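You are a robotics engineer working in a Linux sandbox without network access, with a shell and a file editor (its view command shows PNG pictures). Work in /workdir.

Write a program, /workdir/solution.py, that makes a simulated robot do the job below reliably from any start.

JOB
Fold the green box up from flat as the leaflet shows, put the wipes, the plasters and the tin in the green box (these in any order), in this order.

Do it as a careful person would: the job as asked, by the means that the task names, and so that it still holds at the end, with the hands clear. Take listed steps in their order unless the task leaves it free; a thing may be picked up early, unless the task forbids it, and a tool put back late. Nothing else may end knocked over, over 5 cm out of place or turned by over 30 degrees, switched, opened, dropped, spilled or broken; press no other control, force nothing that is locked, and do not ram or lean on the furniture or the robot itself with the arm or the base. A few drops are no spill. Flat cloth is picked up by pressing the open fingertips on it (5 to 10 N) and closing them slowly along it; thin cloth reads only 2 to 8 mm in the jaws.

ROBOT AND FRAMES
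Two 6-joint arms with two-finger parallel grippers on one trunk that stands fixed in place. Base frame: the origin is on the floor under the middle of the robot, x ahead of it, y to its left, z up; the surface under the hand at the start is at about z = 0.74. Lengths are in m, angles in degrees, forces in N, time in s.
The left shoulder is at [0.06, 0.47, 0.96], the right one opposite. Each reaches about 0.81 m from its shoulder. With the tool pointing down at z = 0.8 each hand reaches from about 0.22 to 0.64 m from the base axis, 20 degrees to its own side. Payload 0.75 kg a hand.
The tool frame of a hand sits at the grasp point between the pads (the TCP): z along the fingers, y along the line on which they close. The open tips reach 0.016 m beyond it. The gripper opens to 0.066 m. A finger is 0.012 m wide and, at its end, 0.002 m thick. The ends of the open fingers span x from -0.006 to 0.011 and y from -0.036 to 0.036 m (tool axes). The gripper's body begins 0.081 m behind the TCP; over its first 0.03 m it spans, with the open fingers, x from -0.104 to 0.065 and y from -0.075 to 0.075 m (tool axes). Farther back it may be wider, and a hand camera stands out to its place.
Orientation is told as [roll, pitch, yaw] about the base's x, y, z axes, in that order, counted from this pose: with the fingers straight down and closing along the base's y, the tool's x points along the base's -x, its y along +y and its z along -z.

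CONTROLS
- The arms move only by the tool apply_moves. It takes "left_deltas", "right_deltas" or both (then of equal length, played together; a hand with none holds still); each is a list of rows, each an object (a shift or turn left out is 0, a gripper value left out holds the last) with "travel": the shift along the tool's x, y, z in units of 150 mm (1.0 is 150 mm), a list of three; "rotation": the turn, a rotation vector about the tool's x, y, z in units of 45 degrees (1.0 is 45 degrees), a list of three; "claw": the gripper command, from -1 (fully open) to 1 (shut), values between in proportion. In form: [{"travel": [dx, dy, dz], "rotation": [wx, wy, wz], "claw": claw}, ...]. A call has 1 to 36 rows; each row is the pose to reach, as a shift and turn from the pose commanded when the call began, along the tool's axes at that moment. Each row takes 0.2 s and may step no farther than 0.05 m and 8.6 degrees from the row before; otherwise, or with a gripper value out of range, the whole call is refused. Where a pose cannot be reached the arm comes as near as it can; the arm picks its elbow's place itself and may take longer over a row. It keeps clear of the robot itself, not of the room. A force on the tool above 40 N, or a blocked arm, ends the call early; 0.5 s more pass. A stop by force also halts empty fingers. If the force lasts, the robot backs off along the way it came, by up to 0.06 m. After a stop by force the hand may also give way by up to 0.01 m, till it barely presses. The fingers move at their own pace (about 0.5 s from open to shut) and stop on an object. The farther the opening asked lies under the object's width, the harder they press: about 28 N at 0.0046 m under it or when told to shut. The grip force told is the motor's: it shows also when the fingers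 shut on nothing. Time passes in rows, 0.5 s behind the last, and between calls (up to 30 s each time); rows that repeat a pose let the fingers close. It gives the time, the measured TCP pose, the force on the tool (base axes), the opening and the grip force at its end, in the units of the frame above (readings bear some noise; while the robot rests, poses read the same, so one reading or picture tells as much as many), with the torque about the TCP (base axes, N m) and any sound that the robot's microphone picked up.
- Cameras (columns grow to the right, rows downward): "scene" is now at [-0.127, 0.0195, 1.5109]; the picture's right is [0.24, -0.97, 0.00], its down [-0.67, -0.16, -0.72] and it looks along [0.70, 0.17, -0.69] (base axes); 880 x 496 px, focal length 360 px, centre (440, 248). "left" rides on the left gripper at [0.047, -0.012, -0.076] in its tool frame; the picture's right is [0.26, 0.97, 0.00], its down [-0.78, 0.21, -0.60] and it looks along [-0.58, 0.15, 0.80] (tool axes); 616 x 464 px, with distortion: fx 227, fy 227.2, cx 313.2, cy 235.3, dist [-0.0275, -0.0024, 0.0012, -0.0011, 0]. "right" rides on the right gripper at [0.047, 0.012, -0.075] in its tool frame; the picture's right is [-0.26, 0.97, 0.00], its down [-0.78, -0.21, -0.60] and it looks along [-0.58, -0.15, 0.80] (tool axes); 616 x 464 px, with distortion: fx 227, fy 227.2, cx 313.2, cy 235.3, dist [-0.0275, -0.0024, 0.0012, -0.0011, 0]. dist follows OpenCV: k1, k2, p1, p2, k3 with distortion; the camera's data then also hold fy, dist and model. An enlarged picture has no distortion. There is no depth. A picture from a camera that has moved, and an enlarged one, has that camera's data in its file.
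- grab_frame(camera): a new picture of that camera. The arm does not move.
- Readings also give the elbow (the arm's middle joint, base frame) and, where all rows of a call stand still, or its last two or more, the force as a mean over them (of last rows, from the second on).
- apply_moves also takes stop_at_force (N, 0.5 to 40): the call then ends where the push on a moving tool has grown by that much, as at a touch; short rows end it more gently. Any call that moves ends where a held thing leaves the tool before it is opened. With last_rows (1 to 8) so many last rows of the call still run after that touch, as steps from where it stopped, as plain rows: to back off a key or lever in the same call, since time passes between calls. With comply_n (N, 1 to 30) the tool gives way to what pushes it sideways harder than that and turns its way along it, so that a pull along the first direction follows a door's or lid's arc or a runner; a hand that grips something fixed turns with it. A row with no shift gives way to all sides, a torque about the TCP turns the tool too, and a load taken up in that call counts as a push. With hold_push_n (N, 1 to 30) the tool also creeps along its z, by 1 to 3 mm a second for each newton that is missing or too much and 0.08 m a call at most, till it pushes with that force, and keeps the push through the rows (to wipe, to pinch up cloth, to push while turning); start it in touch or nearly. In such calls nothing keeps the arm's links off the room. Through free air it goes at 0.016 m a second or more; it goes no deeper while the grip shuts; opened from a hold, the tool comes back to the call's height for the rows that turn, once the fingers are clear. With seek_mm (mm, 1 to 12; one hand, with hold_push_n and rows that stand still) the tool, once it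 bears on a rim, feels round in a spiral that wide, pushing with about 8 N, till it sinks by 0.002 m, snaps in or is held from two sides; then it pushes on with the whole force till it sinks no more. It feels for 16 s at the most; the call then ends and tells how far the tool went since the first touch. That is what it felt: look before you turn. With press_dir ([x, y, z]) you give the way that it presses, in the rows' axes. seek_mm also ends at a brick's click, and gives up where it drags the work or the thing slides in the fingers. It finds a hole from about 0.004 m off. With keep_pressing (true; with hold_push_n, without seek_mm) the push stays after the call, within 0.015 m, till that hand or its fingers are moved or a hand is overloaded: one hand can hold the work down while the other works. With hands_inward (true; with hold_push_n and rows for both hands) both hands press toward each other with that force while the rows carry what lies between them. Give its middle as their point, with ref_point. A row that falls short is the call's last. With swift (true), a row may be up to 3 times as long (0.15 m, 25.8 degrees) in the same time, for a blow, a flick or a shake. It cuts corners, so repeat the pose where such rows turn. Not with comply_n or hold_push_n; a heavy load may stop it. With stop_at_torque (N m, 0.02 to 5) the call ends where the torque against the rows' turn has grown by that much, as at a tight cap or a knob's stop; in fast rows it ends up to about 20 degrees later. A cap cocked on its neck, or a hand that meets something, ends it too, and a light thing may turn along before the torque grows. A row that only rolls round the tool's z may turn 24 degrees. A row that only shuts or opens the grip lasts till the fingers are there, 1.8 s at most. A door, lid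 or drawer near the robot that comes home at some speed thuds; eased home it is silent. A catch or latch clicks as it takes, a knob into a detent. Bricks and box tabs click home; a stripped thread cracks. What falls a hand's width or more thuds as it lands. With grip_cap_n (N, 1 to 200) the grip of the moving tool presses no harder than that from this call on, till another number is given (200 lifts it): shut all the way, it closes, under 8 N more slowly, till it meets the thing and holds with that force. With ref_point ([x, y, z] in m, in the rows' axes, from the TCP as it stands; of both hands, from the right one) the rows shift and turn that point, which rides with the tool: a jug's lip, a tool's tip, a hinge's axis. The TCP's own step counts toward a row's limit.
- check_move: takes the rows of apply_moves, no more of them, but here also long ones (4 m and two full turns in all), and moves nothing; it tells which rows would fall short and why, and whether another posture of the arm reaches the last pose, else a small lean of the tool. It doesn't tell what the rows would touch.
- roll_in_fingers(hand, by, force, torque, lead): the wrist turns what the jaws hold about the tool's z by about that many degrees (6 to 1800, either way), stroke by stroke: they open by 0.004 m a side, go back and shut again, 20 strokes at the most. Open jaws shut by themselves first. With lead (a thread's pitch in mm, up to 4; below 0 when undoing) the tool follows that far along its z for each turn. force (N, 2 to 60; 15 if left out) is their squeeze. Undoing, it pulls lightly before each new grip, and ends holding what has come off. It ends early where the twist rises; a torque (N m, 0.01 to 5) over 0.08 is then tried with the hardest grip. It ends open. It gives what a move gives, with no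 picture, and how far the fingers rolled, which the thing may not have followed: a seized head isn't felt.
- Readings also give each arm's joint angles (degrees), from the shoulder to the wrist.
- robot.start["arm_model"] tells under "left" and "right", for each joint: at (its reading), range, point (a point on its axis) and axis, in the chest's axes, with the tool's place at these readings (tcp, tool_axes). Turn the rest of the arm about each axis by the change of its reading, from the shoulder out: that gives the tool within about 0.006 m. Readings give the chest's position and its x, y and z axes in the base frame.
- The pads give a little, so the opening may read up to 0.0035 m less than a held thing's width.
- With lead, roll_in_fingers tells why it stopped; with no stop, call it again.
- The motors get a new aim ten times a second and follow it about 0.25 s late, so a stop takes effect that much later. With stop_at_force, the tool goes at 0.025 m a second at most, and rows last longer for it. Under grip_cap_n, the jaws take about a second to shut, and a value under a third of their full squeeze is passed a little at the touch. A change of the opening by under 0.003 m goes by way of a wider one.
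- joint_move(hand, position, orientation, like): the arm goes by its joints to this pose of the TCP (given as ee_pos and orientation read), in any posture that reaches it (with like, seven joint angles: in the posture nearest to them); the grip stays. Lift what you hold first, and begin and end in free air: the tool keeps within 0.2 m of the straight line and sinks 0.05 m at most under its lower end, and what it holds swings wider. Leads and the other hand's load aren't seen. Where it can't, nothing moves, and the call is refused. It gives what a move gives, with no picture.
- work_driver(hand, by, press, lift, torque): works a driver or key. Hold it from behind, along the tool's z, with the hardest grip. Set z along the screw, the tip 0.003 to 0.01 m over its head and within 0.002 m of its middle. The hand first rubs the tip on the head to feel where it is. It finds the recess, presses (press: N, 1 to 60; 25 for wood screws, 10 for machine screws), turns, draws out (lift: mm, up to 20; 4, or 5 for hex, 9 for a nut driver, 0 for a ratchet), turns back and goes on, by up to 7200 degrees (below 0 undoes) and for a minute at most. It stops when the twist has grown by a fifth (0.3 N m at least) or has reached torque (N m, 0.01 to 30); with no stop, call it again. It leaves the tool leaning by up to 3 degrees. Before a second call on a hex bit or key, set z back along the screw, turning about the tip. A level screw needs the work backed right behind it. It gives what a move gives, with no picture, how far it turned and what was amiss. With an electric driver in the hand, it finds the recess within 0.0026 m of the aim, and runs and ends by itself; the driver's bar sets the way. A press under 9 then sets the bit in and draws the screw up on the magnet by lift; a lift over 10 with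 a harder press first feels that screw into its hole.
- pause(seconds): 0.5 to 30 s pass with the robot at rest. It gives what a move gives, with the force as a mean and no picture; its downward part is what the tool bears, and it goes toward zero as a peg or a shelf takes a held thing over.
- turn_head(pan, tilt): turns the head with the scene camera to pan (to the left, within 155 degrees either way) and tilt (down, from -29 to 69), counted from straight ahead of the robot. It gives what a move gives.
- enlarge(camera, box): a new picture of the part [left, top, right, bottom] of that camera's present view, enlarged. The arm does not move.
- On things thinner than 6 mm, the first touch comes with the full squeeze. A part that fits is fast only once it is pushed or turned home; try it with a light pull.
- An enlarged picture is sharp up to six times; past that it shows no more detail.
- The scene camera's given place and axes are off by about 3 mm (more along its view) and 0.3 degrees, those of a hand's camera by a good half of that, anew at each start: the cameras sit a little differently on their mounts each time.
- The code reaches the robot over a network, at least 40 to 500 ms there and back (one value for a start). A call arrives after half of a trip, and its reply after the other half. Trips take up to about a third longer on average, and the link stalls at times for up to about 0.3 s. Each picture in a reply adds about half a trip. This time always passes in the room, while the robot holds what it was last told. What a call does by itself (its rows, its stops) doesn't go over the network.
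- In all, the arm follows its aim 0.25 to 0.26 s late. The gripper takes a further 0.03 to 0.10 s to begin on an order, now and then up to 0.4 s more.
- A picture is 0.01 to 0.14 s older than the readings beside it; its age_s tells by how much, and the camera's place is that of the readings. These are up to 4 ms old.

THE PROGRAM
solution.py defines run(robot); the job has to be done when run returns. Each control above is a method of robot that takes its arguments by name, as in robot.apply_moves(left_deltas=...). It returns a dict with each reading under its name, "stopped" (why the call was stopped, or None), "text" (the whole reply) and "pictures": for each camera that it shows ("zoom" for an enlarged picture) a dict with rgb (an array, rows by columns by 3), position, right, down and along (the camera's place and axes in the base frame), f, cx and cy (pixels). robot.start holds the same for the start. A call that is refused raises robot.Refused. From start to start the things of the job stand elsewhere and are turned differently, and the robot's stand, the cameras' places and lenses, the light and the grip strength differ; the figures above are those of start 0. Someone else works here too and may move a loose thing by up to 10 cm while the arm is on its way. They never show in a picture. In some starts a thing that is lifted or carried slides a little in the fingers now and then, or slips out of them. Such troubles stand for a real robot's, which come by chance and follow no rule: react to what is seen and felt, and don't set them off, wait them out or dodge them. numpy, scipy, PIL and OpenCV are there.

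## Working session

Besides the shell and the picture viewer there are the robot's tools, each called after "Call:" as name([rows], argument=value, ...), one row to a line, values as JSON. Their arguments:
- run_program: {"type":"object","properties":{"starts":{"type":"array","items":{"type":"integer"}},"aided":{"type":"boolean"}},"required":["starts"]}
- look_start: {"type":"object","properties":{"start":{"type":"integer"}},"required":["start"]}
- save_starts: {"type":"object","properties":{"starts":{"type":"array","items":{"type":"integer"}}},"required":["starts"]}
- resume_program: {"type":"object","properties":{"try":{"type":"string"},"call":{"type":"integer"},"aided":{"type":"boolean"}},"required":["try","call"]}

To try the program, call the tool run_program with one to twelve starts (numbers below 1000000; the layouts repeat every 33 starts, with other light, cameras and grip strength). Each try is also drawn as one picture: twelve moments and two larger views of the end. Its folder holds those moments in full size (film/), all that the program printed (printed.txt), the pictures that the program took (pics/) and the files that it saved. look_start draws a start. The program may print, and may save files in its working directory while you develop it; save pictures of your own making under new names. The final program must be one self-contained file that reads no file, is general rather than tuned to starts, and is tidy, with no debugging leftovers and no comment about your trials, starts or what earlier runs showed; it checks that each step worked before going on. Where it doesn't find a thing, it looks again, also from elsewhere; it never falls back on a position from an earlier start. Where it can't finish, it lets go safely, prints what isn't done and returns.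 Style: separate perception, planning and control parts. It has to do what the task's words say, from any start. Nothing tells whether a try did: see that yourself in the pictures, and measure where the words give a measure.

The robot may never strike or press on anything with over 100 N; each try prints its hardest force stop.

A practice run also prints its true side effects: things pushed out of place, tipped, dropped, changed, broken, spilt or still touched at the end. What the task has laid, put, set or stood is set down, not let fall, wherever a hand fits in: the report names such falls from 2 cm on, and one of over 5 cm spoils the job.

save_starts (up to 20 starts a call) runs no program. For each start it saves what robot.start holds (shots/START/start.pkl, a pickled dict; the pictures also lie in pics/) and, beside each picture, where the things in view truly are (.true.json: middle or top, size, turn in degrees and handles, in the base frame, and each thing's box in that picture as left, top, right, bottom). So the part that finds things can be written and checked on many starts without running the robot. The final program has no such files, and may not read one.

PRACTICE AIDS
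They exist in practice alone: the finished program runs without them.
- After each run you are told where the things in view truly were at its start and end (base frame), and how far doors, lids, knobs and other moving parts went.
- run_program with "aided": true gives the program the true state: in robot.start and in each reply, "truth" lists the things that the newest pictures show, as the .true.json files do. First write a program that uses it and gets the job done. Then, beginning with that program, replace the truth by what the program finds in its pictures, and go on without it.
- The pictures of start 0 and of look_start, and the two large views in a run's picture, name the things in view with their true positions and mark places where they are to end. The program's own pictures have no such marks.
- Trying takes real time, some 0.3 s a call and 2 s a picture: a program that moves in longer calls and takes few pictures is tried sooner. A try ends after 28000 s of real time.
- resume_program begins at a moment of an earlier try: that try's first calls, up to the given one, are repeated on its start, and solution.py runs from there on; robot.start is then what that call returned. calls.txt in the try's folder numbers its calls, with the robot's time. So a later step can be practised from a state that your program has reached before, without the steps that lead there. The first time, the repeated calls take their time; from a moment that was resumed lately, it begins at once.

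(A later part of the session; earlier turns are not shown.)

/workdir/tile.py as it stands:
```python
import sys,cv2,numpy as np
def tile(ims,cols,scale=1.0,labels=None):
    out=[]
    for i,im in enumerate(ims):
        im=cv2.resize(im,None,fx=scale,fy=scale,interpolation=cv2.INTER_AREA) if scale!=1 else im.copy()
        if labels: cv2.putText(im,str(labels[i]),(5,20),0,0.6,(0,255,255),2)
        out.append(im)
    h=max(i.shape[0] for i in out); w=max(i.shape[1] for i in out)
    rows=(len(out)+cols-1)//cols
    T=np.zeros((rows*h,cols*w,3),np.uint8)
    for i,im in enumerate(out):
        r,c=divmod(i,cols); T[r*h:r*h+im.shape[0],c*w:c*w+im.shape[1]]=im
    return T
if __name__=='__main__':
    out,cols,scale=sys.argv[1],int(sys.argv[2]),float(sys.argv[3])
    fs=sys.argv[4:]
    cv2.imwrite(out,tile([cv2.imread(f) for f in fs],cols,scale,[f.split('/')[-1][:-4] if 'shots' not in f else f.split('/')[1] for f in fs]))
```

View /workdir/v/a.png

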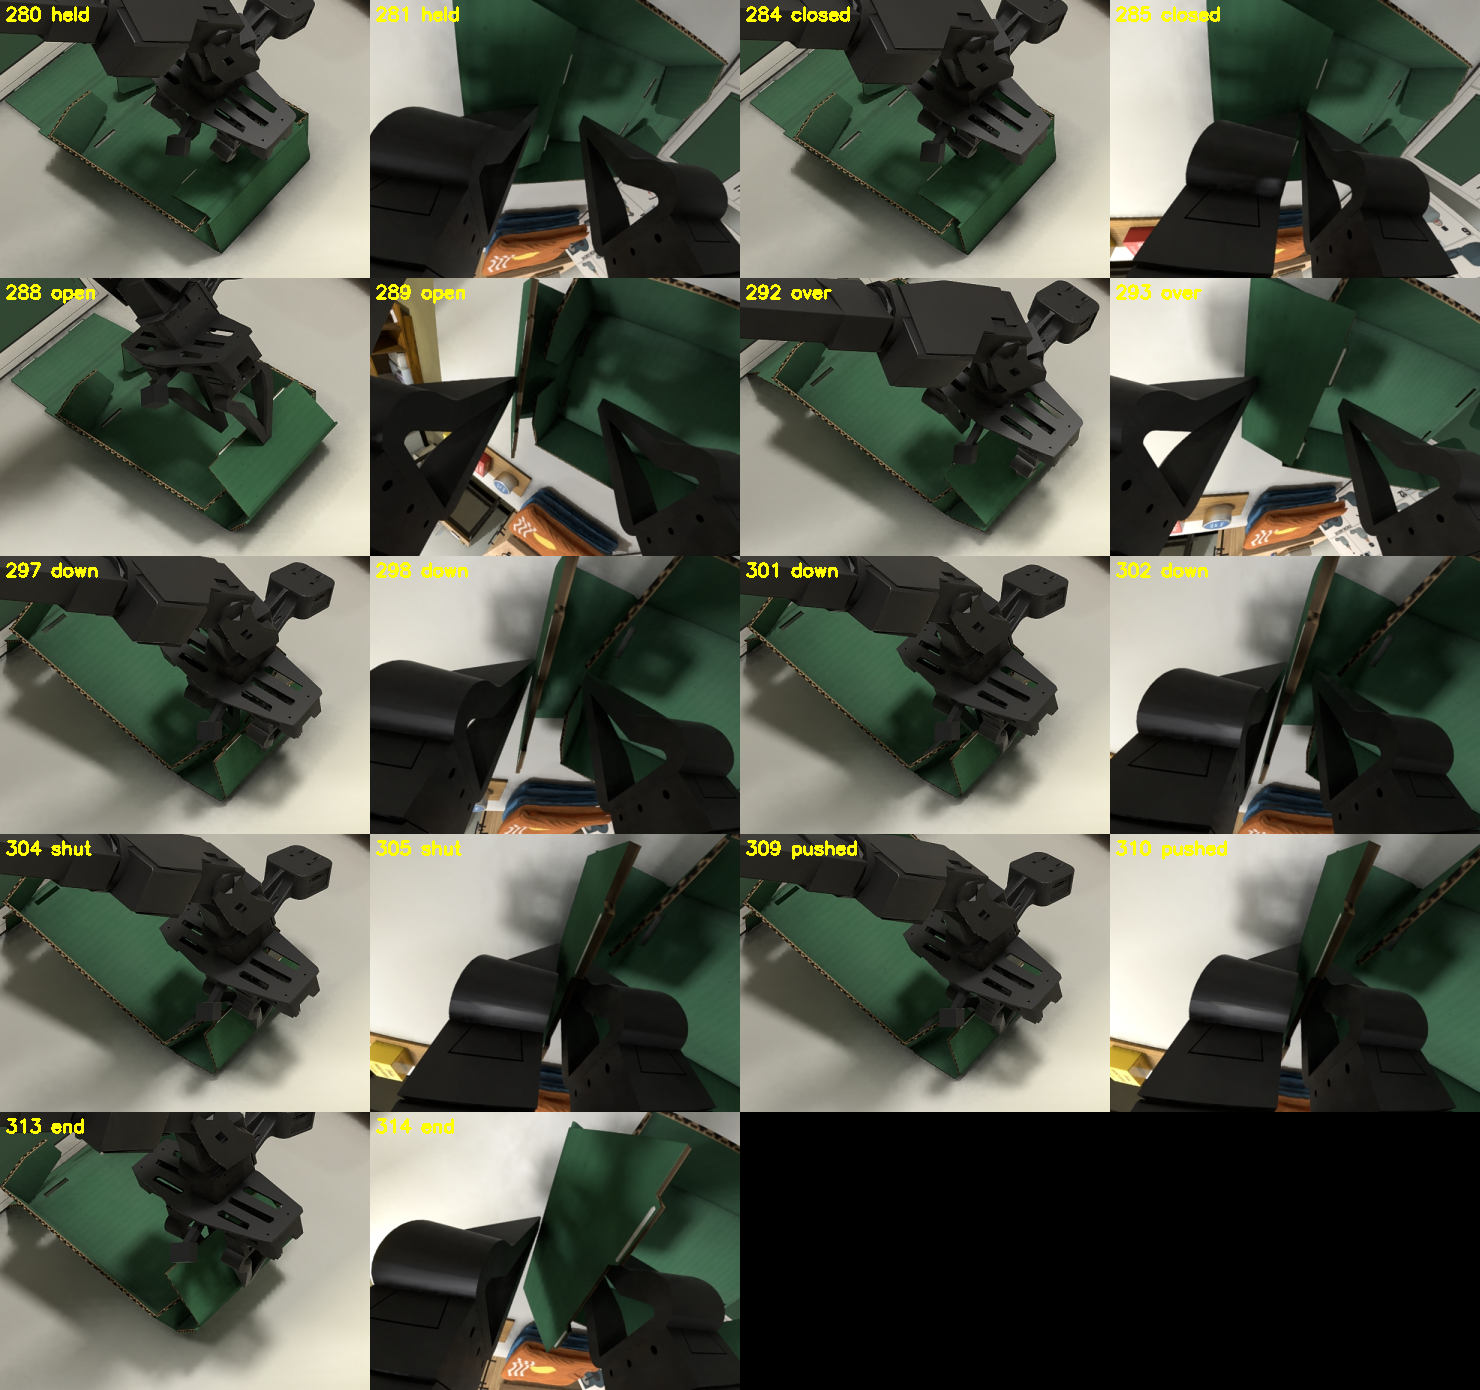

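```bash
cd /workdir; wc -l *.py; cat lib.py
```

```text
   14 ana1.py
   34 ana2.py
   19 ana3.py
   22 ana4.py
  237 ex.py
   15 geo.py
   61 kin.py
  134 lib.py
   13 rect.py
    8 solution.py
   10 summ.py
    8 t1.py
   11 t2.py
   17 tile.py
  285 vis.py
  888 total
import time, pickle, os
from vis import *
from tile import tile
np.set_printoptions(precision=4,suppress=True,linewidth=200)
TIP=0.016
SHORT={'front wall':'F','back wall':'B','left front ear':'LF','right front ear':'RF','left back ear':'LB','right back ear':'RB','left outer wall':'Lo','left wall top':'Lt','left inner wall':'Li','right outer wall':'Ro','right wall top':'Rt','right inner wall':'Ri'}
def claw_for(w): return float(np.clip(1-2*w/0.066,-1,1))
def frame(z,y):
    z=unit(z); y=unit(y-z*(y@z)); return np.c_[np.cross(y,z),y,z]
class Rig:
    def __init__(s,robot):
        s.robot=robot; s.o=robot.start; s.cmd={h:s.read(h)[:2] for h in('left','right')}; s.est=Estimator()
        s.bias={h:(np.zeros(3),np.zeros(3)) for h in s.cmd}; s.ims=[]; s.labs=[]; s.T={}; s.calls=0
        s.scene=Picture(robot.start['pictures']['scene'],'scene') if 'scene' in robot.start.get('pictures',{}) else None
        s.note(s.o)
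    def note(s,o):
        s.seen=[]
        for t in o.get('truth',[]): s.T[t['name']]=t; s.seen.append(t['name'])
    def dump(s):
        d={k:v for k,v in s.__dict__.items() if k not in('robot','ims','labs','scene')}; d['o']={k:v for k,v in s.o.items() if k!='pictures'}
        os.makedirs('st',exist_ok=True); pickle.dump(d,open('st/%d.pkl'%s.calls,'wb'))
    def resume(s,run,call):
        s.load('/workdir/runs/%s/st/%d.pkl'%(run,call)); s.grab('scene'); s.grab('left')
    def call(s,name,**kw):
        s.dump()
        o=getattr(s.robot,name)(**kw); s.calls+=1; s.note(o)
        if 'left_ee_pos' in o: s.o=o
        return o
    def save(s,name):
        d={k:v for k,v in s.__dict__.items() if k not in('robot','ims','labs')}; pickle.dump(d,open(name+'.pkl','wb')); print('== saved',name,'at call',s.calls)
    def load(s,path): s.__dict__.update(pickle.load(open(path,'rb')))
    def read(s,h): return np.array(s.o[h+'_ee_pos']),rpy(*s.o[h+'_orientation']),np.delete(s.o[h+'_joint angles'],2)
    def tool(s,h): return s.est.true_tool(h,s.read(h))[:2]
    def send(s,h,P,quiet=False,**kw):
        for k in range(0,len(P),36):
            p0,Rc=s.cmd[h]; rows=[]
            for p,R,claw in P[k:k+36]:
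                r={'travel':list(Rc.T@(p-p0)/0.15),'rotation':list(rotvec(Rc.T@R)/45)}
                if claw is not None: r['claw']=claw
                rows.append(r)
            s.call('apply_moves',**{h+'_deltas':rows},**kw); s.cmd[h]=(p,R)
            bad=s.o['stopped'] or any('reach' in k for k in s.o)
            if not quiet or bad: s.show(h)
            assert not any('reach' in k for k in s.o)
            if bad: s.cmd[h]=s.read(h)[:2]; break
        return s.o
    def path(s,h,way,step=0.03,deg=7,**kw):
        """way: true poses (p,R,claw)"""
        P=[]; p0,Rc=s.cmd[h]
        for p,R,claw in way:
            a=s.est.as_read(h,np.array(p,float),R); assert a is not None,('unreachable',p)
            p,R=a[0]+s.bias[h][0],turn(s.bias[h][1])@a[1]; w=rotvec(Rc.T@R); s.aim=a
            n=int(max(1,np.ceil(np.linalg.norm(p-p0)/step),np.ceil(np.linalg.norm(w)/deg)))
            P+=[(p0+(p-p0)*(i+1)/n,Rc@turn(w*(i+1)/n),claw) for i in range(n)]
            p0,Rc=p,R
        return s.send(h,P,**kw)
    def go(s,h,p,R,claw=None,**kw): return s.path(h,[(p,R,claw)],**kw)
    def free(s,h,p,R,claw=None,**kw):
        s.bias[h]=(np.zeros(3),np.zeros(3)); a=s.est.as_read(h,np.array(p,float),R); assert a is not None,('unreachable',p)
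        s.aim=a; q0=joints_for(h,*s.cmd[h]); q0=s.read(h)[2] if q0 is None else q0; q1=a[2]
        assert q1[4]>8 and q1[1]<69.5 and abs(q1[5])<174,q1
        for n in range(1,200):
            P=[s.cmd[h]]+[chain(h,q0+(q1-q0)*(i+1)/n)[:2] for i in range(n)]
            if all(np.linalg.norm(u[0]-v[0])<0.04 and np.linalg.norm(rotvec(u[1].T@v[1]))<8.3 for u,v in zip(P,P[1:])): break
        return s.send(h,[(p,R,claw) for p,R in P[1:]],**kw)
    def settle(s,h,p,R,n=3,gain=0.8,**kw):
        for i in range(n):
            tp,tR=s.tool(h); e=p-tp; w=rotvec(R@tR.T)
            if np.linalg.norm(e)<0.0008 and np.linalg.norm(w)<0.4: break
            s.bias[h]=(s.bias[h][0]+gain*e,s.bias[h][1]+gain*w); s.go(h,p,R,**kw)
    def show(s,h):
        o=s.o; p,R=s.tool(h); b=s.est.box; rp,rR,q=s.read(h)
        extra=[(k,v) for k,v in o.items() if not k.startswith(('left_','right_','chest','head','left joints','right joints')) and k not in('text','time','stopped','truth','pictures')]
        tip=np.round(b.R.T@(p+R[:,2]*TIP-b.p)*1000+[0,0,CARD*500],1)
        print(s.calls,'t',o['time'],h[0],'tip',tip,'err',np.round((rp-s.aim[0])*1000,1),np.round(rotvec(rR@s.aim[1].T),1),'F',o[h+'_wrist_force'],'w',o[h+'_gripper_width'],o[h+'_grip_force'],o['stopped'] or '',extra or '',s.truth())
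    def truth(s):
        b=s.T.get('green box')
        if b is None: return ''
        return '| %s %s t%s '%(b['centre'],b['yaw'],b['tilt'])+' '.join('%s=%g'%(v,s.T['green box '+k]['now']) for k,v in SHORT.items() if 'green box '+k in s.seen and abs(s.T['green box '+k]['now'])>0.5)
    def grab(s,h):
        o=s.call('grab_frame',camera=h); pic=Picture(o['pictures'][h],h,None if h=='scene' else s.read(h))
        if h=='scene': s.scene=pic
        return pic
    def zoom(s,pt,half):
        u,v=s.scene.project(np.array(pt)); w=half*1.77; u=np.clip(u,w,880-w); v=np.clip(v,half,496-half)
        o=s.call('enlarge',camera='scene',box=[int(u-w),int(v-half),int(u+w),int(v+half)]); return Picture(o['pictures']['zoom'],'scene')
    def keep(s,pic,lab='',model=False):
        im=draw(pic,s.est.box) if model else np.ascontiguousarray(pic.rgb[...,::-1])
        if im.shape[1]>700: im=im[16:480,132:748]
        s.ims.append(im); s.labs.append('%d %s'%(s.calls,lab))
    def sheet(s,cols=3,scale=1):
        if s.ims: cv2.imwrite('/workdir/v/a.png',tile(s.ims,cols,scale,s.labs))
    def snap(s,h,lab='',half=60):
        s.keep(s.zoom(s.est.box.p+[0,0,.03],half),lab)
        if h: s.keep(s.grab(h),lab)
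        print('   snap',lab,s.truth())
def pick(h,p,R):
    """R or R spun half a turn, whichever suits the wrist"""
    c=[(abs(q[5]),i,Q) for i,Q in enumerate((R,R@rot(Z,180))) if (q:=joints_for(h,p,Q)) is not None]
    return min(c)[2]
def calibrate(g,hands=('left',)):
    b=g.T['green box']; c=np.r_[b['centre'][:2],TABLE_Z+CARD/2]
    g.est.reset(np.arange(18),np.r_[c,0,0,b['yaw'],np.zeros(12)],np.r_[3e-4,3e-4,1e-4,.02,.02,.3,[.05]*12])
    for h in hands:
        sh=SHOULDER[h]; az=np.degrees(np.arctan2(c[1]-sh[1],c[0]-sh[0])); pics=[]; k=1 if h=='left' else -1
        far=np.linalg.norm((c-sh)[:2]); lean=np.clip((far-0.5)*200,0,50); back=rot(Z,az)@X*max(0.02,far-0.58)
        for dz,roll,pitch,spin in((.17,0,5,0),(.12,25,-10,70),(.12,-25,-10,-70),(.14,0,-20,20)):
            R=rot(Z,az)@rot(X,roll)@rot(Y,pitch-lean)@rot(Z,spin)@R_DOWN
            g.free(h,c+[0,0,dz]-back,R,claw=-1,quiet=True); pics.append(g.grab(h))
            if len(pics)==1:
                e=Estimator(); e.x=g.est.x.copy(); e.C=g.est.C.copy(); g.est.fit(pics,reaches=(40,40,25,12,8,4,3))
            else: print(g.est.fit(pics[-1:]))
        print('calib',h,g.est.x[ARM[h]],g.est.x[MOUNT[h]])

class Jaw:
    """Anchor finger A and pushing finger B in the plane across a crease. O on crease at floor level, u outward."""
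    def __init__(s,g,h,O,u,flip=None,pitch=0):
        s.g,s.h,s.O,s.u=g,h,np.array(O),unit(u); s.axis=np.cross(s.u,Z)
        R=frame(-Z,s.u); s.R=pick(h,s.O,R) if flip is None else (R@rot(Z,180) if flip else R)
        s.R=rot(s.u,pitch)@s.R
    def pose(s,D,roll,w,press):
        Q=rot(s.axis,roll); R=Q@s.R
        return s.O-s.u*D+Q@s.u*w/2-R[:,2]*TIP-R[:,0]*0.004-Z*press,R
    def run(s,way,**kw):
        return s.g.path(s.h,[(*s.pose(*a),claw_for(a[2])) for a in way],**kw)
def truth_box(g):
    b=g.T['green box']; x=g.est.x
    x[0:2]=b['centre'][:2]; x[5]=b['yaw']
    for k,v in SHORT.items():
        if 'green box '+k in g.T: x[6+HINGES.index(v)]=g.T['green box '+k]['now']
    return g.est.box
def ang(g,n):
    return g.T['green box '+[k for k,v in SHORT.items() if v==n][0]]['now']
def lerp(a,b,n): return [tuple(np.array(a)+(np.array(b)-np.array(a))*(i+1)/n) for i in range(n)]
```

```bash
cd /workdir; cat ex.py; cat solution.py
```

```text
from lib import *
H='left'
def lg(g,*ns): return '/'.join('%g'%ang(g,n) for n in ns)+'|%.1f/%.0f/%.0f'%(g.o['left_gripper_width']*1000,g.o['left_grip_force'],g.o['left_wrist_force'][2])
def up(g,dz=0.08,claw=None):
    p,R=g.tool(H); g.go(H,p+Z*dz,R,claw=claw,quiet=True)
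def wall_jaw(g,n,s=0.0):
    b=truth_box(g); sy=-1 if n=='F' else 1
    return Jaw(g,H,b.point('base',[s,0.0615*sy,CARD/2]),b.R[:,1]*sy)
def approach(g,p,R,claw=-1,back=0.07):
    g.free(H,p-R[:,2]*back,R,claw=claw,quiet=True); g.go(H,p,R,quiet=True); g.settle(H,p,R,quiet=True)
def pinch_roll(g,J,n,top,first,D=0.002,d=0.006,cap=12,r0=-2.5,w=0.060):
    if first: approach(g,*J.pose(D,r0,0.066,-0.005))
    else: g.go(H,*J.pose(D,r0,0.066,-0.004),quiet=True)
    g.go(H,*J.pose(D,r0,0.066,d),quiet=True)
    g.go(H,*J.pose(D,r0,w,d),claw=claw_for(0.04),grip_cap_n=cap,quiet=True); L=[lg(g,n)]
    for a in range(8,top+1,8):
        g.path(H,[(*J.pose(D,x,g.o['left_gripper_width'],d),None) for x in (a-6,a-4,a-2,a)],quiet=True); L.append(lg(g,n))
        if g.o['left_grip_force']<1: break
    w=g.o['left_gripper_width']
    g.path(H,[(*J.pose(D,a,w,-0.002),None),(*J.pose(D,a,0.066,-0.004),-1),(*J.pose(D,a,0.066,-0.004),-1)],quiet=True)
    print('pinch',' '.join(L),'->',ang(g,n))
def close_up(g,J,n,D=0.008,d=0.004,top=30):
    g.go(H,*J.pose(D,0,0.066,-0.004),quiet=True); g.go(H,*J.pose(D,1,0.066,d),quiet=True)
    way=lerp((D,1,0.066,d),(D,5,0.03,d),8)+lerp((D,5,0.03,d),(D,top,0.008,d),8)
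    ws=[0.066]+[a[2] for a in way]; way.append(way[-1])
    g.path(H,[(*J.pose(*a),claw_for(w)) for a,w in zip(way,ws)],quiet=True,grip_cap_n=20); L=lg(g,n)
    way=lerp((D,top,0.008,-0.003),(D,0,0.045,-0.005),6); ws=[0.008]+[a[2] for a in way]; way.append(way[-1])
    g.path(H,[(*J.pose(D,top,0.008,-0.003),None)]+[(*J.pose(*a),claw_for(w)) for a,w in zip(way,ws)],quiet=True)
    print('close',L,'->',ang(g,n),g.truth())
def grasp_pose(b,n,local,down,flip=None,**angles):
    b=b.with_angles(**angles); p,R=b.frames[n]
    Q=frame(R@np.array(down,float),R[:,2])
    if flip: Q=Q@rot(Z,180)
    return b.point(n,local)-Q[:,0]*0.004,Q
def best_flip(poses):
    c=[]
    for f in (0,1):
        qs=[joints_for(H,p,R@rot(Z,180*f)) for p,R in poses]
        if any(q is None for q in qs): c.append(999); continue
        qs=np.array(qs); c.append(np.abs(qs[:,5]).max()+(500 if np.abs(np.diff(qs[:,5])).max()>180 else 0))
    return int(np.argmin(c))
def overbend(g,n,top,r=0.055):
    b=truth_box(g); sy=-1 if n=='F' else 1; a0=ang(g,n)
    P=lambda a,f=0:grasp_pose(b,n,[0,sy*(0.0615+r),0],[0,-sy,0],f,**{n:a})
    f=best_flip([P(a) for a in (a0,90,top)])
    approach(g,*P(a0,f),claw=claw_for(0.03),back=0.05)
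    g.go(H,*P(a0,f),claw=1,grip_cap_n=200,quiet=True); L=[lg(g,n)]
    for a in np.linspace(a0,top,4)[1:]:
        g.path(H,[(*P(x,f),None) for x in np.linspace(a-(top-a0)/3,a,6)[1:]],quiet=True); L.append(lg(g,n))
    g.snap(H,'over')
    rest=(top-22)*2/3
    g.path(H,[(*P(x,f),None) for x in np.linspace(top,rest,10)[1:]],quiet=True); L.append(lg(g,n))
    p,R=P(rest,f); g.go(H,p,R,claw=claw_for(0.03),quiet=True); g.go(H,p-R[:,2]*0.05,R,quiet=True)
    print('over',' '.join(L),'->',g.truth())
def drag(g,x,y,yaw,d=0.004):
    b=truth_box(g); R=pick(H,b.p,frame(-Z,b.R[:,1])); top=b.p+Z*(CARD/2+TIP)
    approach(g,top+Z*0.005,R); g.go(H,top-Z*d,R)
    g.go(H,np.r_[x,y,top[2]-d],rot(Z,yaw-b.yaw)@R,step=0.01,deg=3); up(g,0.03); print('drag',g.truth())
def ear(g,n,top=140,r=0.036,depth=0.004):
    b=truth_box(g); sy=-1 if n[1]=='F' else 1; sx=-1 if n[0]=='L' else 1; a0=ang(g,n)
    P=lambda a,f=0:grasp_pose(b,n,[sx*(0.095+r),sy*(0.114-depth),0],[0,-sy,0],f,**{n:a})
    f=best_flip([P(a) for a in np.linspace(a0,top,5)])
    approach(g,*P(a0,f),claw=claw_for(0.02),back=0.05)
    g.go(H,*P(a0,f),claw=1,grip_cap_n=200,quiet=True); L=[lg(g,n,n[1])]
    for a in np.linspace(a0,top,4)[1:]:
        g.path(H,[(*P(x,f),None) for x in np.linspace(a-(top-a0)/3,a,8)[1:]],quiet=True); L.append(lg(g,n,n[1])+' y%g'%g.T['green box']['yaw'])
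    g.snap(H,'ear')
    rest=(top-22)*2/3
    g.path(H,[(*P(x,f),None) for x in np.linspace(top,rest,10)[1:]],quiet=True); L.append(lg(g,n,n[1]))
    p,R=P(rest,f); g.go(H,p,R,claw=claw_for(0.02),quiet=True); g.go(H,p-R[:,2]*0.05,R,quiet=True)
    print('ear',' '.join(L),'->',g.truth())
def overbend(g,n,top,lean=38,r=0.047,cap=12):
    b=truth_box(g); sy=-1 if n=='F' else 1; a0=ang(g,n)
    def P(a,f=0):
        R=grasp_pose(b,n,[0,0,0],[0,-sy,0],f,**{n:min(a,90+lean)})[1]
        return b.with_angles(**{n:a}).point(n,[0,sy*(0.0615+r),0])-R[:,2]*TIP-R[:,0]*0.004,R
    f=best_flip([P(a) for a in (a0,90,top)])
    approach(g,*P(a0,f),claw=claw_for(0.03),back=0.05)
    g.go(H,*P(a0,f),claw=1,grip_cap_n=cap,quiet=True); L=[lg(g,n)]; last=a0
    for a in (90,90+lean,(90+lean+top)/2,top):
        g.path(H,[(*P(x,f),None) for x in np.linspace(last,a,6)[1:]],quiet=True); L.append(lg(g,n)+' t%g'%g.T['green box']['tilt']); last=a
    g.snap(H,'over')
    rest=0.58*top-6.5+8
    g.path(H,[(*P(x,f),None) for x in np.linspace(top,rest,12)[1:]],quiet=True); L.append(lg(g,n))
    p,R=P(rest,f); g.go(H,p,R,claw=claw_for(0.04),quiet=True); g.go(H,p-R[:,2]*0.05,R,quiet=True)
    print('over',' '.join(L),'->',g.truth())
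def ear(g,n,top=155,r=0.039,depth=0.002):
    b=truth_box(g); sy=-1 if n[1]=='F' else 1; sx=-1 if n[0]=='L' else 1; a0=ang(g,n)
    P=lambda a,f=0:grasp_pose(b,n,[sx*(0.095+r),sy*(0.114-depth),0],[0,-sy,0],f,**{n:a})
    f=best_flip([P(a) for a in np.linspace(a0,top,5)])
    approach(g,*P(a0,f),claw=claw_for(0.024),back=0.05)
    g.go(H,*P(a0,f),claw=1,grip_cap_n=200,quiet=True); L=[lg(g,n,n[1])]
    g.path(H,[(*P(x,f),None) for x in np.linspace(a0,top,22)[1:]],quiet=True); L.append(lg(g,n,n[1])+' y%g'%g.T['green box']['yaw'])
    rest=0.58*top-6.5+8
    g.path(H,[(*P(x,f),None) for x in np.linspace(top,rest,10)[1:]],quiet=True); L.append(lg(g,n,n[1]))
    p,R=P(rest,f); g.go(H,p,R,claw=claw_for(0.024),quiet=True); g.go(H,p-R[:,2]*0.05,R,quiet=True)
    print('ear',' '.join(L),'->',g.truth())
def wall_grasp(b,n,x,r,pitch,f):
    sy=-1 if n=='F' else 1
    R=grasp_pose(b,n,[0,0,0],[np.sin(np.radians(pitch)),-sy*np.cos(np.radians(pitch)),0],f)[1]
    return b.point(n,[x,sy*(0.0615+r),0])-R[:,2]*TIP-R[:,0]*0.004,R
def slide(g,n,x,y,yaw):
    b=truth_box(g)
    def P(t,f=0):
        v=b.x.copy(); v[[0,1,5]]+=t*(np.array([x,y,yaw])-v[[0,1,5]]); return wall_grasp(Box(v),n,0,0.03,0,f)
    f=best_flip([P(t) for t in (0,.5,1)])
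    approach(g,*P(0,f),claw=claw_for(0.03),back=0.05); g.go(H,*P(0,f),claw=1,grip_cap_n=200,quiet=True)
    g.path(H,[(*P(t,f),None) for t in np.linspace(0,1,16)[1:]],quiet=True)
    p,R=P(1,f); g.go(H,p,R,claw=claw_for(0.03),quiet=True); g.go(H,p-R[:,2]*0.06,R,quiet=True); print('slide',g.truth())
def tip_fold(g,m,n,top=100,pitch=40,x=0.02,lift=0.002):
    b=truth_box(g); sx=-1 if m=='L' else 1; O=b.point('base',[sx*0.0983,0,0]); axis=b.R[:,1]*sx
    def P(a,f=0):
        p,R=wall_grasp(b,n,sx*x,0.022,sx*pitch,f); Q=rot(axis,a)
        return O+Q@(p-O)+Z*lift*min(1,a/20),Q@R
    f=best_flip([P(a) for a in np.linspace(0,top,6)])
    print([np.round(joints_for(H,*P(a,f))) for a in (0,top/2,top)])
    approach(g,*P(0,f),claw=claw_for(0.03),back=0.07); g.go(H,*P(0,f),claw=1,grip_cap_n=200,quiet=True); last=0
    for a in (25,50,75,top):
        g.path(H,[(*P(x,f),None) for x in np.linspace(last,a,6)[1:]]); last=a
        if a in (50,top): g.snap(H,'tip',half=90)
    g.path(H,[(*P(x,f),None) for x in np.linspace(top,0,18)[1:]])
    p,R=P(0,f); g.go(H,p,R,claw=claw_for(0.03),quiet=True); g.go(H,p-R[:,2]*0.08,R,quiet=True); print('tipfold',g.truth())
def end_state(b,m,psi,omax=90):
    a=[b.angle[m+k] for k in 'oti']; 
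    o=min(omax,a[0]+(psi-sum(a))*0.4); t=(psi-o)/2
    return b.with_angles(**{m+'o':o,m+'t':t,m+'i':t})
def roll_over(g,m,top=240,lean=48,r=0.044,cap=10):
    b=truth_box(g); sx=-1 if m=='L' else 1; n=m+'i'; a0=sum(b.angle[m+k] for k in 'oti'); ns=[m+k for k in 'oti']
    def P(a,f=0):
        R=grasp_pose(end_state(b,m,min(a,90+lean)),n,[0,0,0],[-sx,0,0],f)[1]
        return end_state(b,m,a).point(n,[sx*(0.1632+r),0,0])-R[:,2]*TIP-R[:,0]*0.004,R
    f=best_flip([P(a) for a in (a0,90,top)]); print([np.round(joints_for(H,*P(a,f))) for a in (a0,90,140,top)])
    approach(g,*P(a0,f),claw=claw_for(0.03),back=0.04)
    g.go(H,*P(a0,f),claw=1,grip_cap_n=cap); last=a0
    for a in (90,90+lean,165,190,215,top):
        g.path(H,[(*P(x,f),None) for x in np.linspace(last,a,7)[1:]]); last=a
        if a in (90+lean,190,top): g.snap(H,'roll')
    return P,f
def track(g,way,tol=0.002,n=2,quiet=True,**kw):
    g.path(H,way,quiet=True,**kw); p,R,c=way[-1]
    for i in range(n):
        tp,tR=g.tool(H); e=p-tp; w=rotvec(R@tR.T)
        if np.linalg.norm(e)<tol and np.linalg.norm(w)<1: break
        b=g.bias[H][0]+0.8*e; g.bias[H]=(b*min(1,0.02/np.linalg.norm(b)),g.bias[H][1]+0.8*w); g.go(H,p,R,claw=c,quiet=True)
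    if not quiet: g.show(H)
def tuck(g,m,lean=48,r=0.042,cap=10):
    b=truth_box(g); sx=-1 if m=='L' else 1; n=m+'i'; a0=sum(b.angle[m+k] for k in 'oti')
    u=b.R[:,0]*sx; axis=np.cross(u,Z)
    def shape(psi):
        a=[b.angle[m+k] for k in 'oti']; o=min(90,a[0]+(psi-a0)*0.55); t=(psi-o)/2
        return b.with_angles(**{m+'o':o,m+'t':t,m+'i':t})
    def tip(a,dz=0): return shape(a).point(n,[sx*(0.1632+r),0,dz])
    def P(a,f=0):
        R=grasp_pose(shape(min(a,90+lean)),n,[0,0,0],[-sx,0,0],f)[1]
        return tip(a)-R[:,2]*TIP-R[:,0]*0.004,R
    def hold(pt,R,w):
        return pt-side*R[:,1]*w/2-R[:,2]*TIP-R[:,0]*0.004,R
    opts=[]
    for f in (0,1):
        for s in (1,-1):
            Rv=rot(axis,-lean)@P(180,f)[1]
            qs=np.array([joints_for(H,*P(a,f)) for a in (a0,90,180)]+[joints_for(H,tip(180)+Z*0.016,rot(Z,s*x)@Rv) for x in range(0,181,30)])
            opts.append((np.abs(qs[:,5]).max()+(500 if np.abs(np.diff(qs[:,5])).max()>180 else 0),f,s))
    _,f,s=min(opts); print(opts)
    approach(g,*P(a0,f),claw=claw_for(0.03),back=0.04)
    g.go(H,*P(a0,f),claw=1,grip_cap_n=cap); last=a0
    for a in (90,90+lean,160,180):
        track(g,[(*P(x,f),None) for x in np.linspace(last,a,6)[1:]],quiet=False); last=a
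    R=P(180,f)[1]; side=np.sign(R[:,1]@u); pt=tip(180,-CARD/2); Rv=rot(axis,-lean)@R
    track(g,[(*hold(pt,rot(axis,x)@Rv,w),claw_for(w)) for x,w in lerp((lean,0.008),(lean-15,0.03),3)+lerp((lean-15,0.03),(-12,0.04),6)],quiet=False)
    g.snap(H,'held'); g.save('held')
    Rt=rot(axis,-12)@Rv
    for k in (0,1):
        track(g,[(*hold(pt,rot(Z,s*x)@Rt,0.04),None) for x in np.linspace(90*k,90*k+90,13)[1:]],quiet=False)
    Rf=rot(Z,180)@Rv
    track(g,[(*hold(pt,rot(axis,x)@Rf,w),claw_for(w)) for x,w in lerp((12,0.04),(12,0.066),3)+lerp((12,0.066),(-15,0.066),4)],quiet=False)
    g.snap(H,'spun'); g.save('spun')
    last=180
    for a in (200,220,240,255):
        way=[]
        for x in np.linspace(last,a,5)[1:]:
            pt=tip(x,-CARD/2); roll=np.interp(x,[180,240],[-15,0]); w=min(0.066,((b.point('base',[sx*0.0983,0,0])-pt)@u+0.004)/np.cos(np.radians(roll)))
            way.append((*hold(pt,rot(axis,roll)@Rf,w),claw_for(w)))
        track(g,way,quiet=False,n=1,grip_cap_n=200); last=a
        if a in (220,255): g.snap(H,'down')
    g.save('squeeze')
    p,R=hold(pt,Rf,w); g.go(H,p+u*0.006,R,claw=1); g.snap(H,'shut')
    for dz in (0.004,0.008,0.012): g.go(H,p+u*0.006-Z*dz,R)
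    g.snap(H,'pushed')
    g.go(H,p+u*0.006,R,claw=claw_for(0.03)); up(g); g.snap(H,'end')
def jaw_rows(way,w0):
    """way of (p,R,w) -> rows with the claw stepping by 3 mm or more"""
    out=[]
    for i,(p,R,w) in enumerate(way):
        if abs(w-w0)>=0.0031: w0=w
        out.append((p,R,claw_for(w0)))
    return out,w0
def tuck2(g,m,lean=42,r=0.036,cap=8,stop=None):
    b=truth_box(g); sx=-1 if m=='L' else 1; n=m+'i'; a0=sum(b.angle[m+k] for k in 'oti')
    u=b.R[:,0]*sx; axis=np.cross(u,Z); O=b.point('base',[sx*0.0983,0,0])
    def shape(psi):
        a=[b.angle[m+k] for k in 'oti']; o=min(90,a[0]+(psi-a0)*0.55); t=(psi-o)/2
        return b.with_angles(**{m+'o':o,m+'t':t,m+'i':t})
    def tip(a,dz=0): return shape(a).point(n,[sx*(0.1632+r),0,dz])
    def P(a,f=0):
        R=grasp_pose(shape(min(a,90+lean)),n,[0,0,0],[-sx,0,0],f)[1]
        return tip(a)-R[:,2]*TIP-R[:,0]*0.004,R
    f=best_flip([P(a) for a in (a0,90,180)])
    approach(g,*P(a0,f),claw=claw_for(0.03),back=0.04)
    g.go(H,*P(a0,f),claw=1,grip_cap_n=cap); last=a0
    for a in (90,90+lean,160):
        track(g,[(*P(x,f),None) for x in np.linspace(last,a,6)[1:]],quiet=False); last=a
    Rv=rot(axis,-lean)@P(180,f)[1]
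    def hold(side,x,z,roll,w):
        Q=rot(axis,roll); R=Q@Rv
        return O+u*x/1000+Z*z/1000-side*Q@u*w/2000-R[:,2]*TIP-R[:,0]*0.004,R,w/1000
    w0=[0.008]
    def seg(side,*keys,**kw):
        way=[]
        for a,c in zip(keys,keys[1:]):
            k=int(max(2,abs(c[3]-a[3])//3.2,abs(c[2]-a[2])//5,np.hypot(c[0]-a[0],c[1]-a[1])//5))
            way+=[hold(side,*v) for v in lerp(a,c,k)]
        rows,w0[0]=jaw_rows(way,w0[0]); track(g,rows,quiet=False,n=1,tol=0.003,**kw)
    pt=tip(160,-CARD/2)-O; x0,z0=pt@u*1000,pt[2]*1000
    seg(1,(x0,z0,lean,10),(-38,58,lean,23))
    seg(1,(-38,58,lean,23),(-38,56,20,33),(-38,56,-15,33)); g.snap(H,'held')
    seg(1,(-38,56,-15,33),(-38,56,-15,4))
    g.save('closed'); g.snap(H,'closed')
    seg(-1,(-42,57,-15,4),(-42,55,25,4),(-42,55,25,64)); g.snap(H,'open')
    seg(-1,(-42,55,25,64),(-42,54,-15,64)); g.snap(H,'over'); g.save('over')
    seg(-1,(-42,54,-15,64),(-40,40,-12,51),grip_cap_n=200)
    seg(-1,(-40,40,-12,51),(-32,26,-5,38)); g.snap(H,'down')
    seg(-1,(-32,26,-5,38),(-18,19,0,21)); g.snap(H,'down'); g.save('squeeze')
    p,R,_=hold(-1,-8.5,19,0,10); g.go(H,p,R,claw=1); g.snap(H,'shut')
    for dz in (0.003,0.006,0.009): g.go(H,p-Z*dz,R)
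    g.snap(H,'pushed')
    g.go(H,p,R,claw=claw_for(0.03)); up(g); g.snap(H,'end')
import os,sys
sys.path.insert(0,"/workdir")
from ex import *
def run(robot):
    g=Rig(robot); g.resume('020_start9',260)
    try:
        tuck2(g,'R')
    finally: g.dump(); g.sheet(4,0.6)
```

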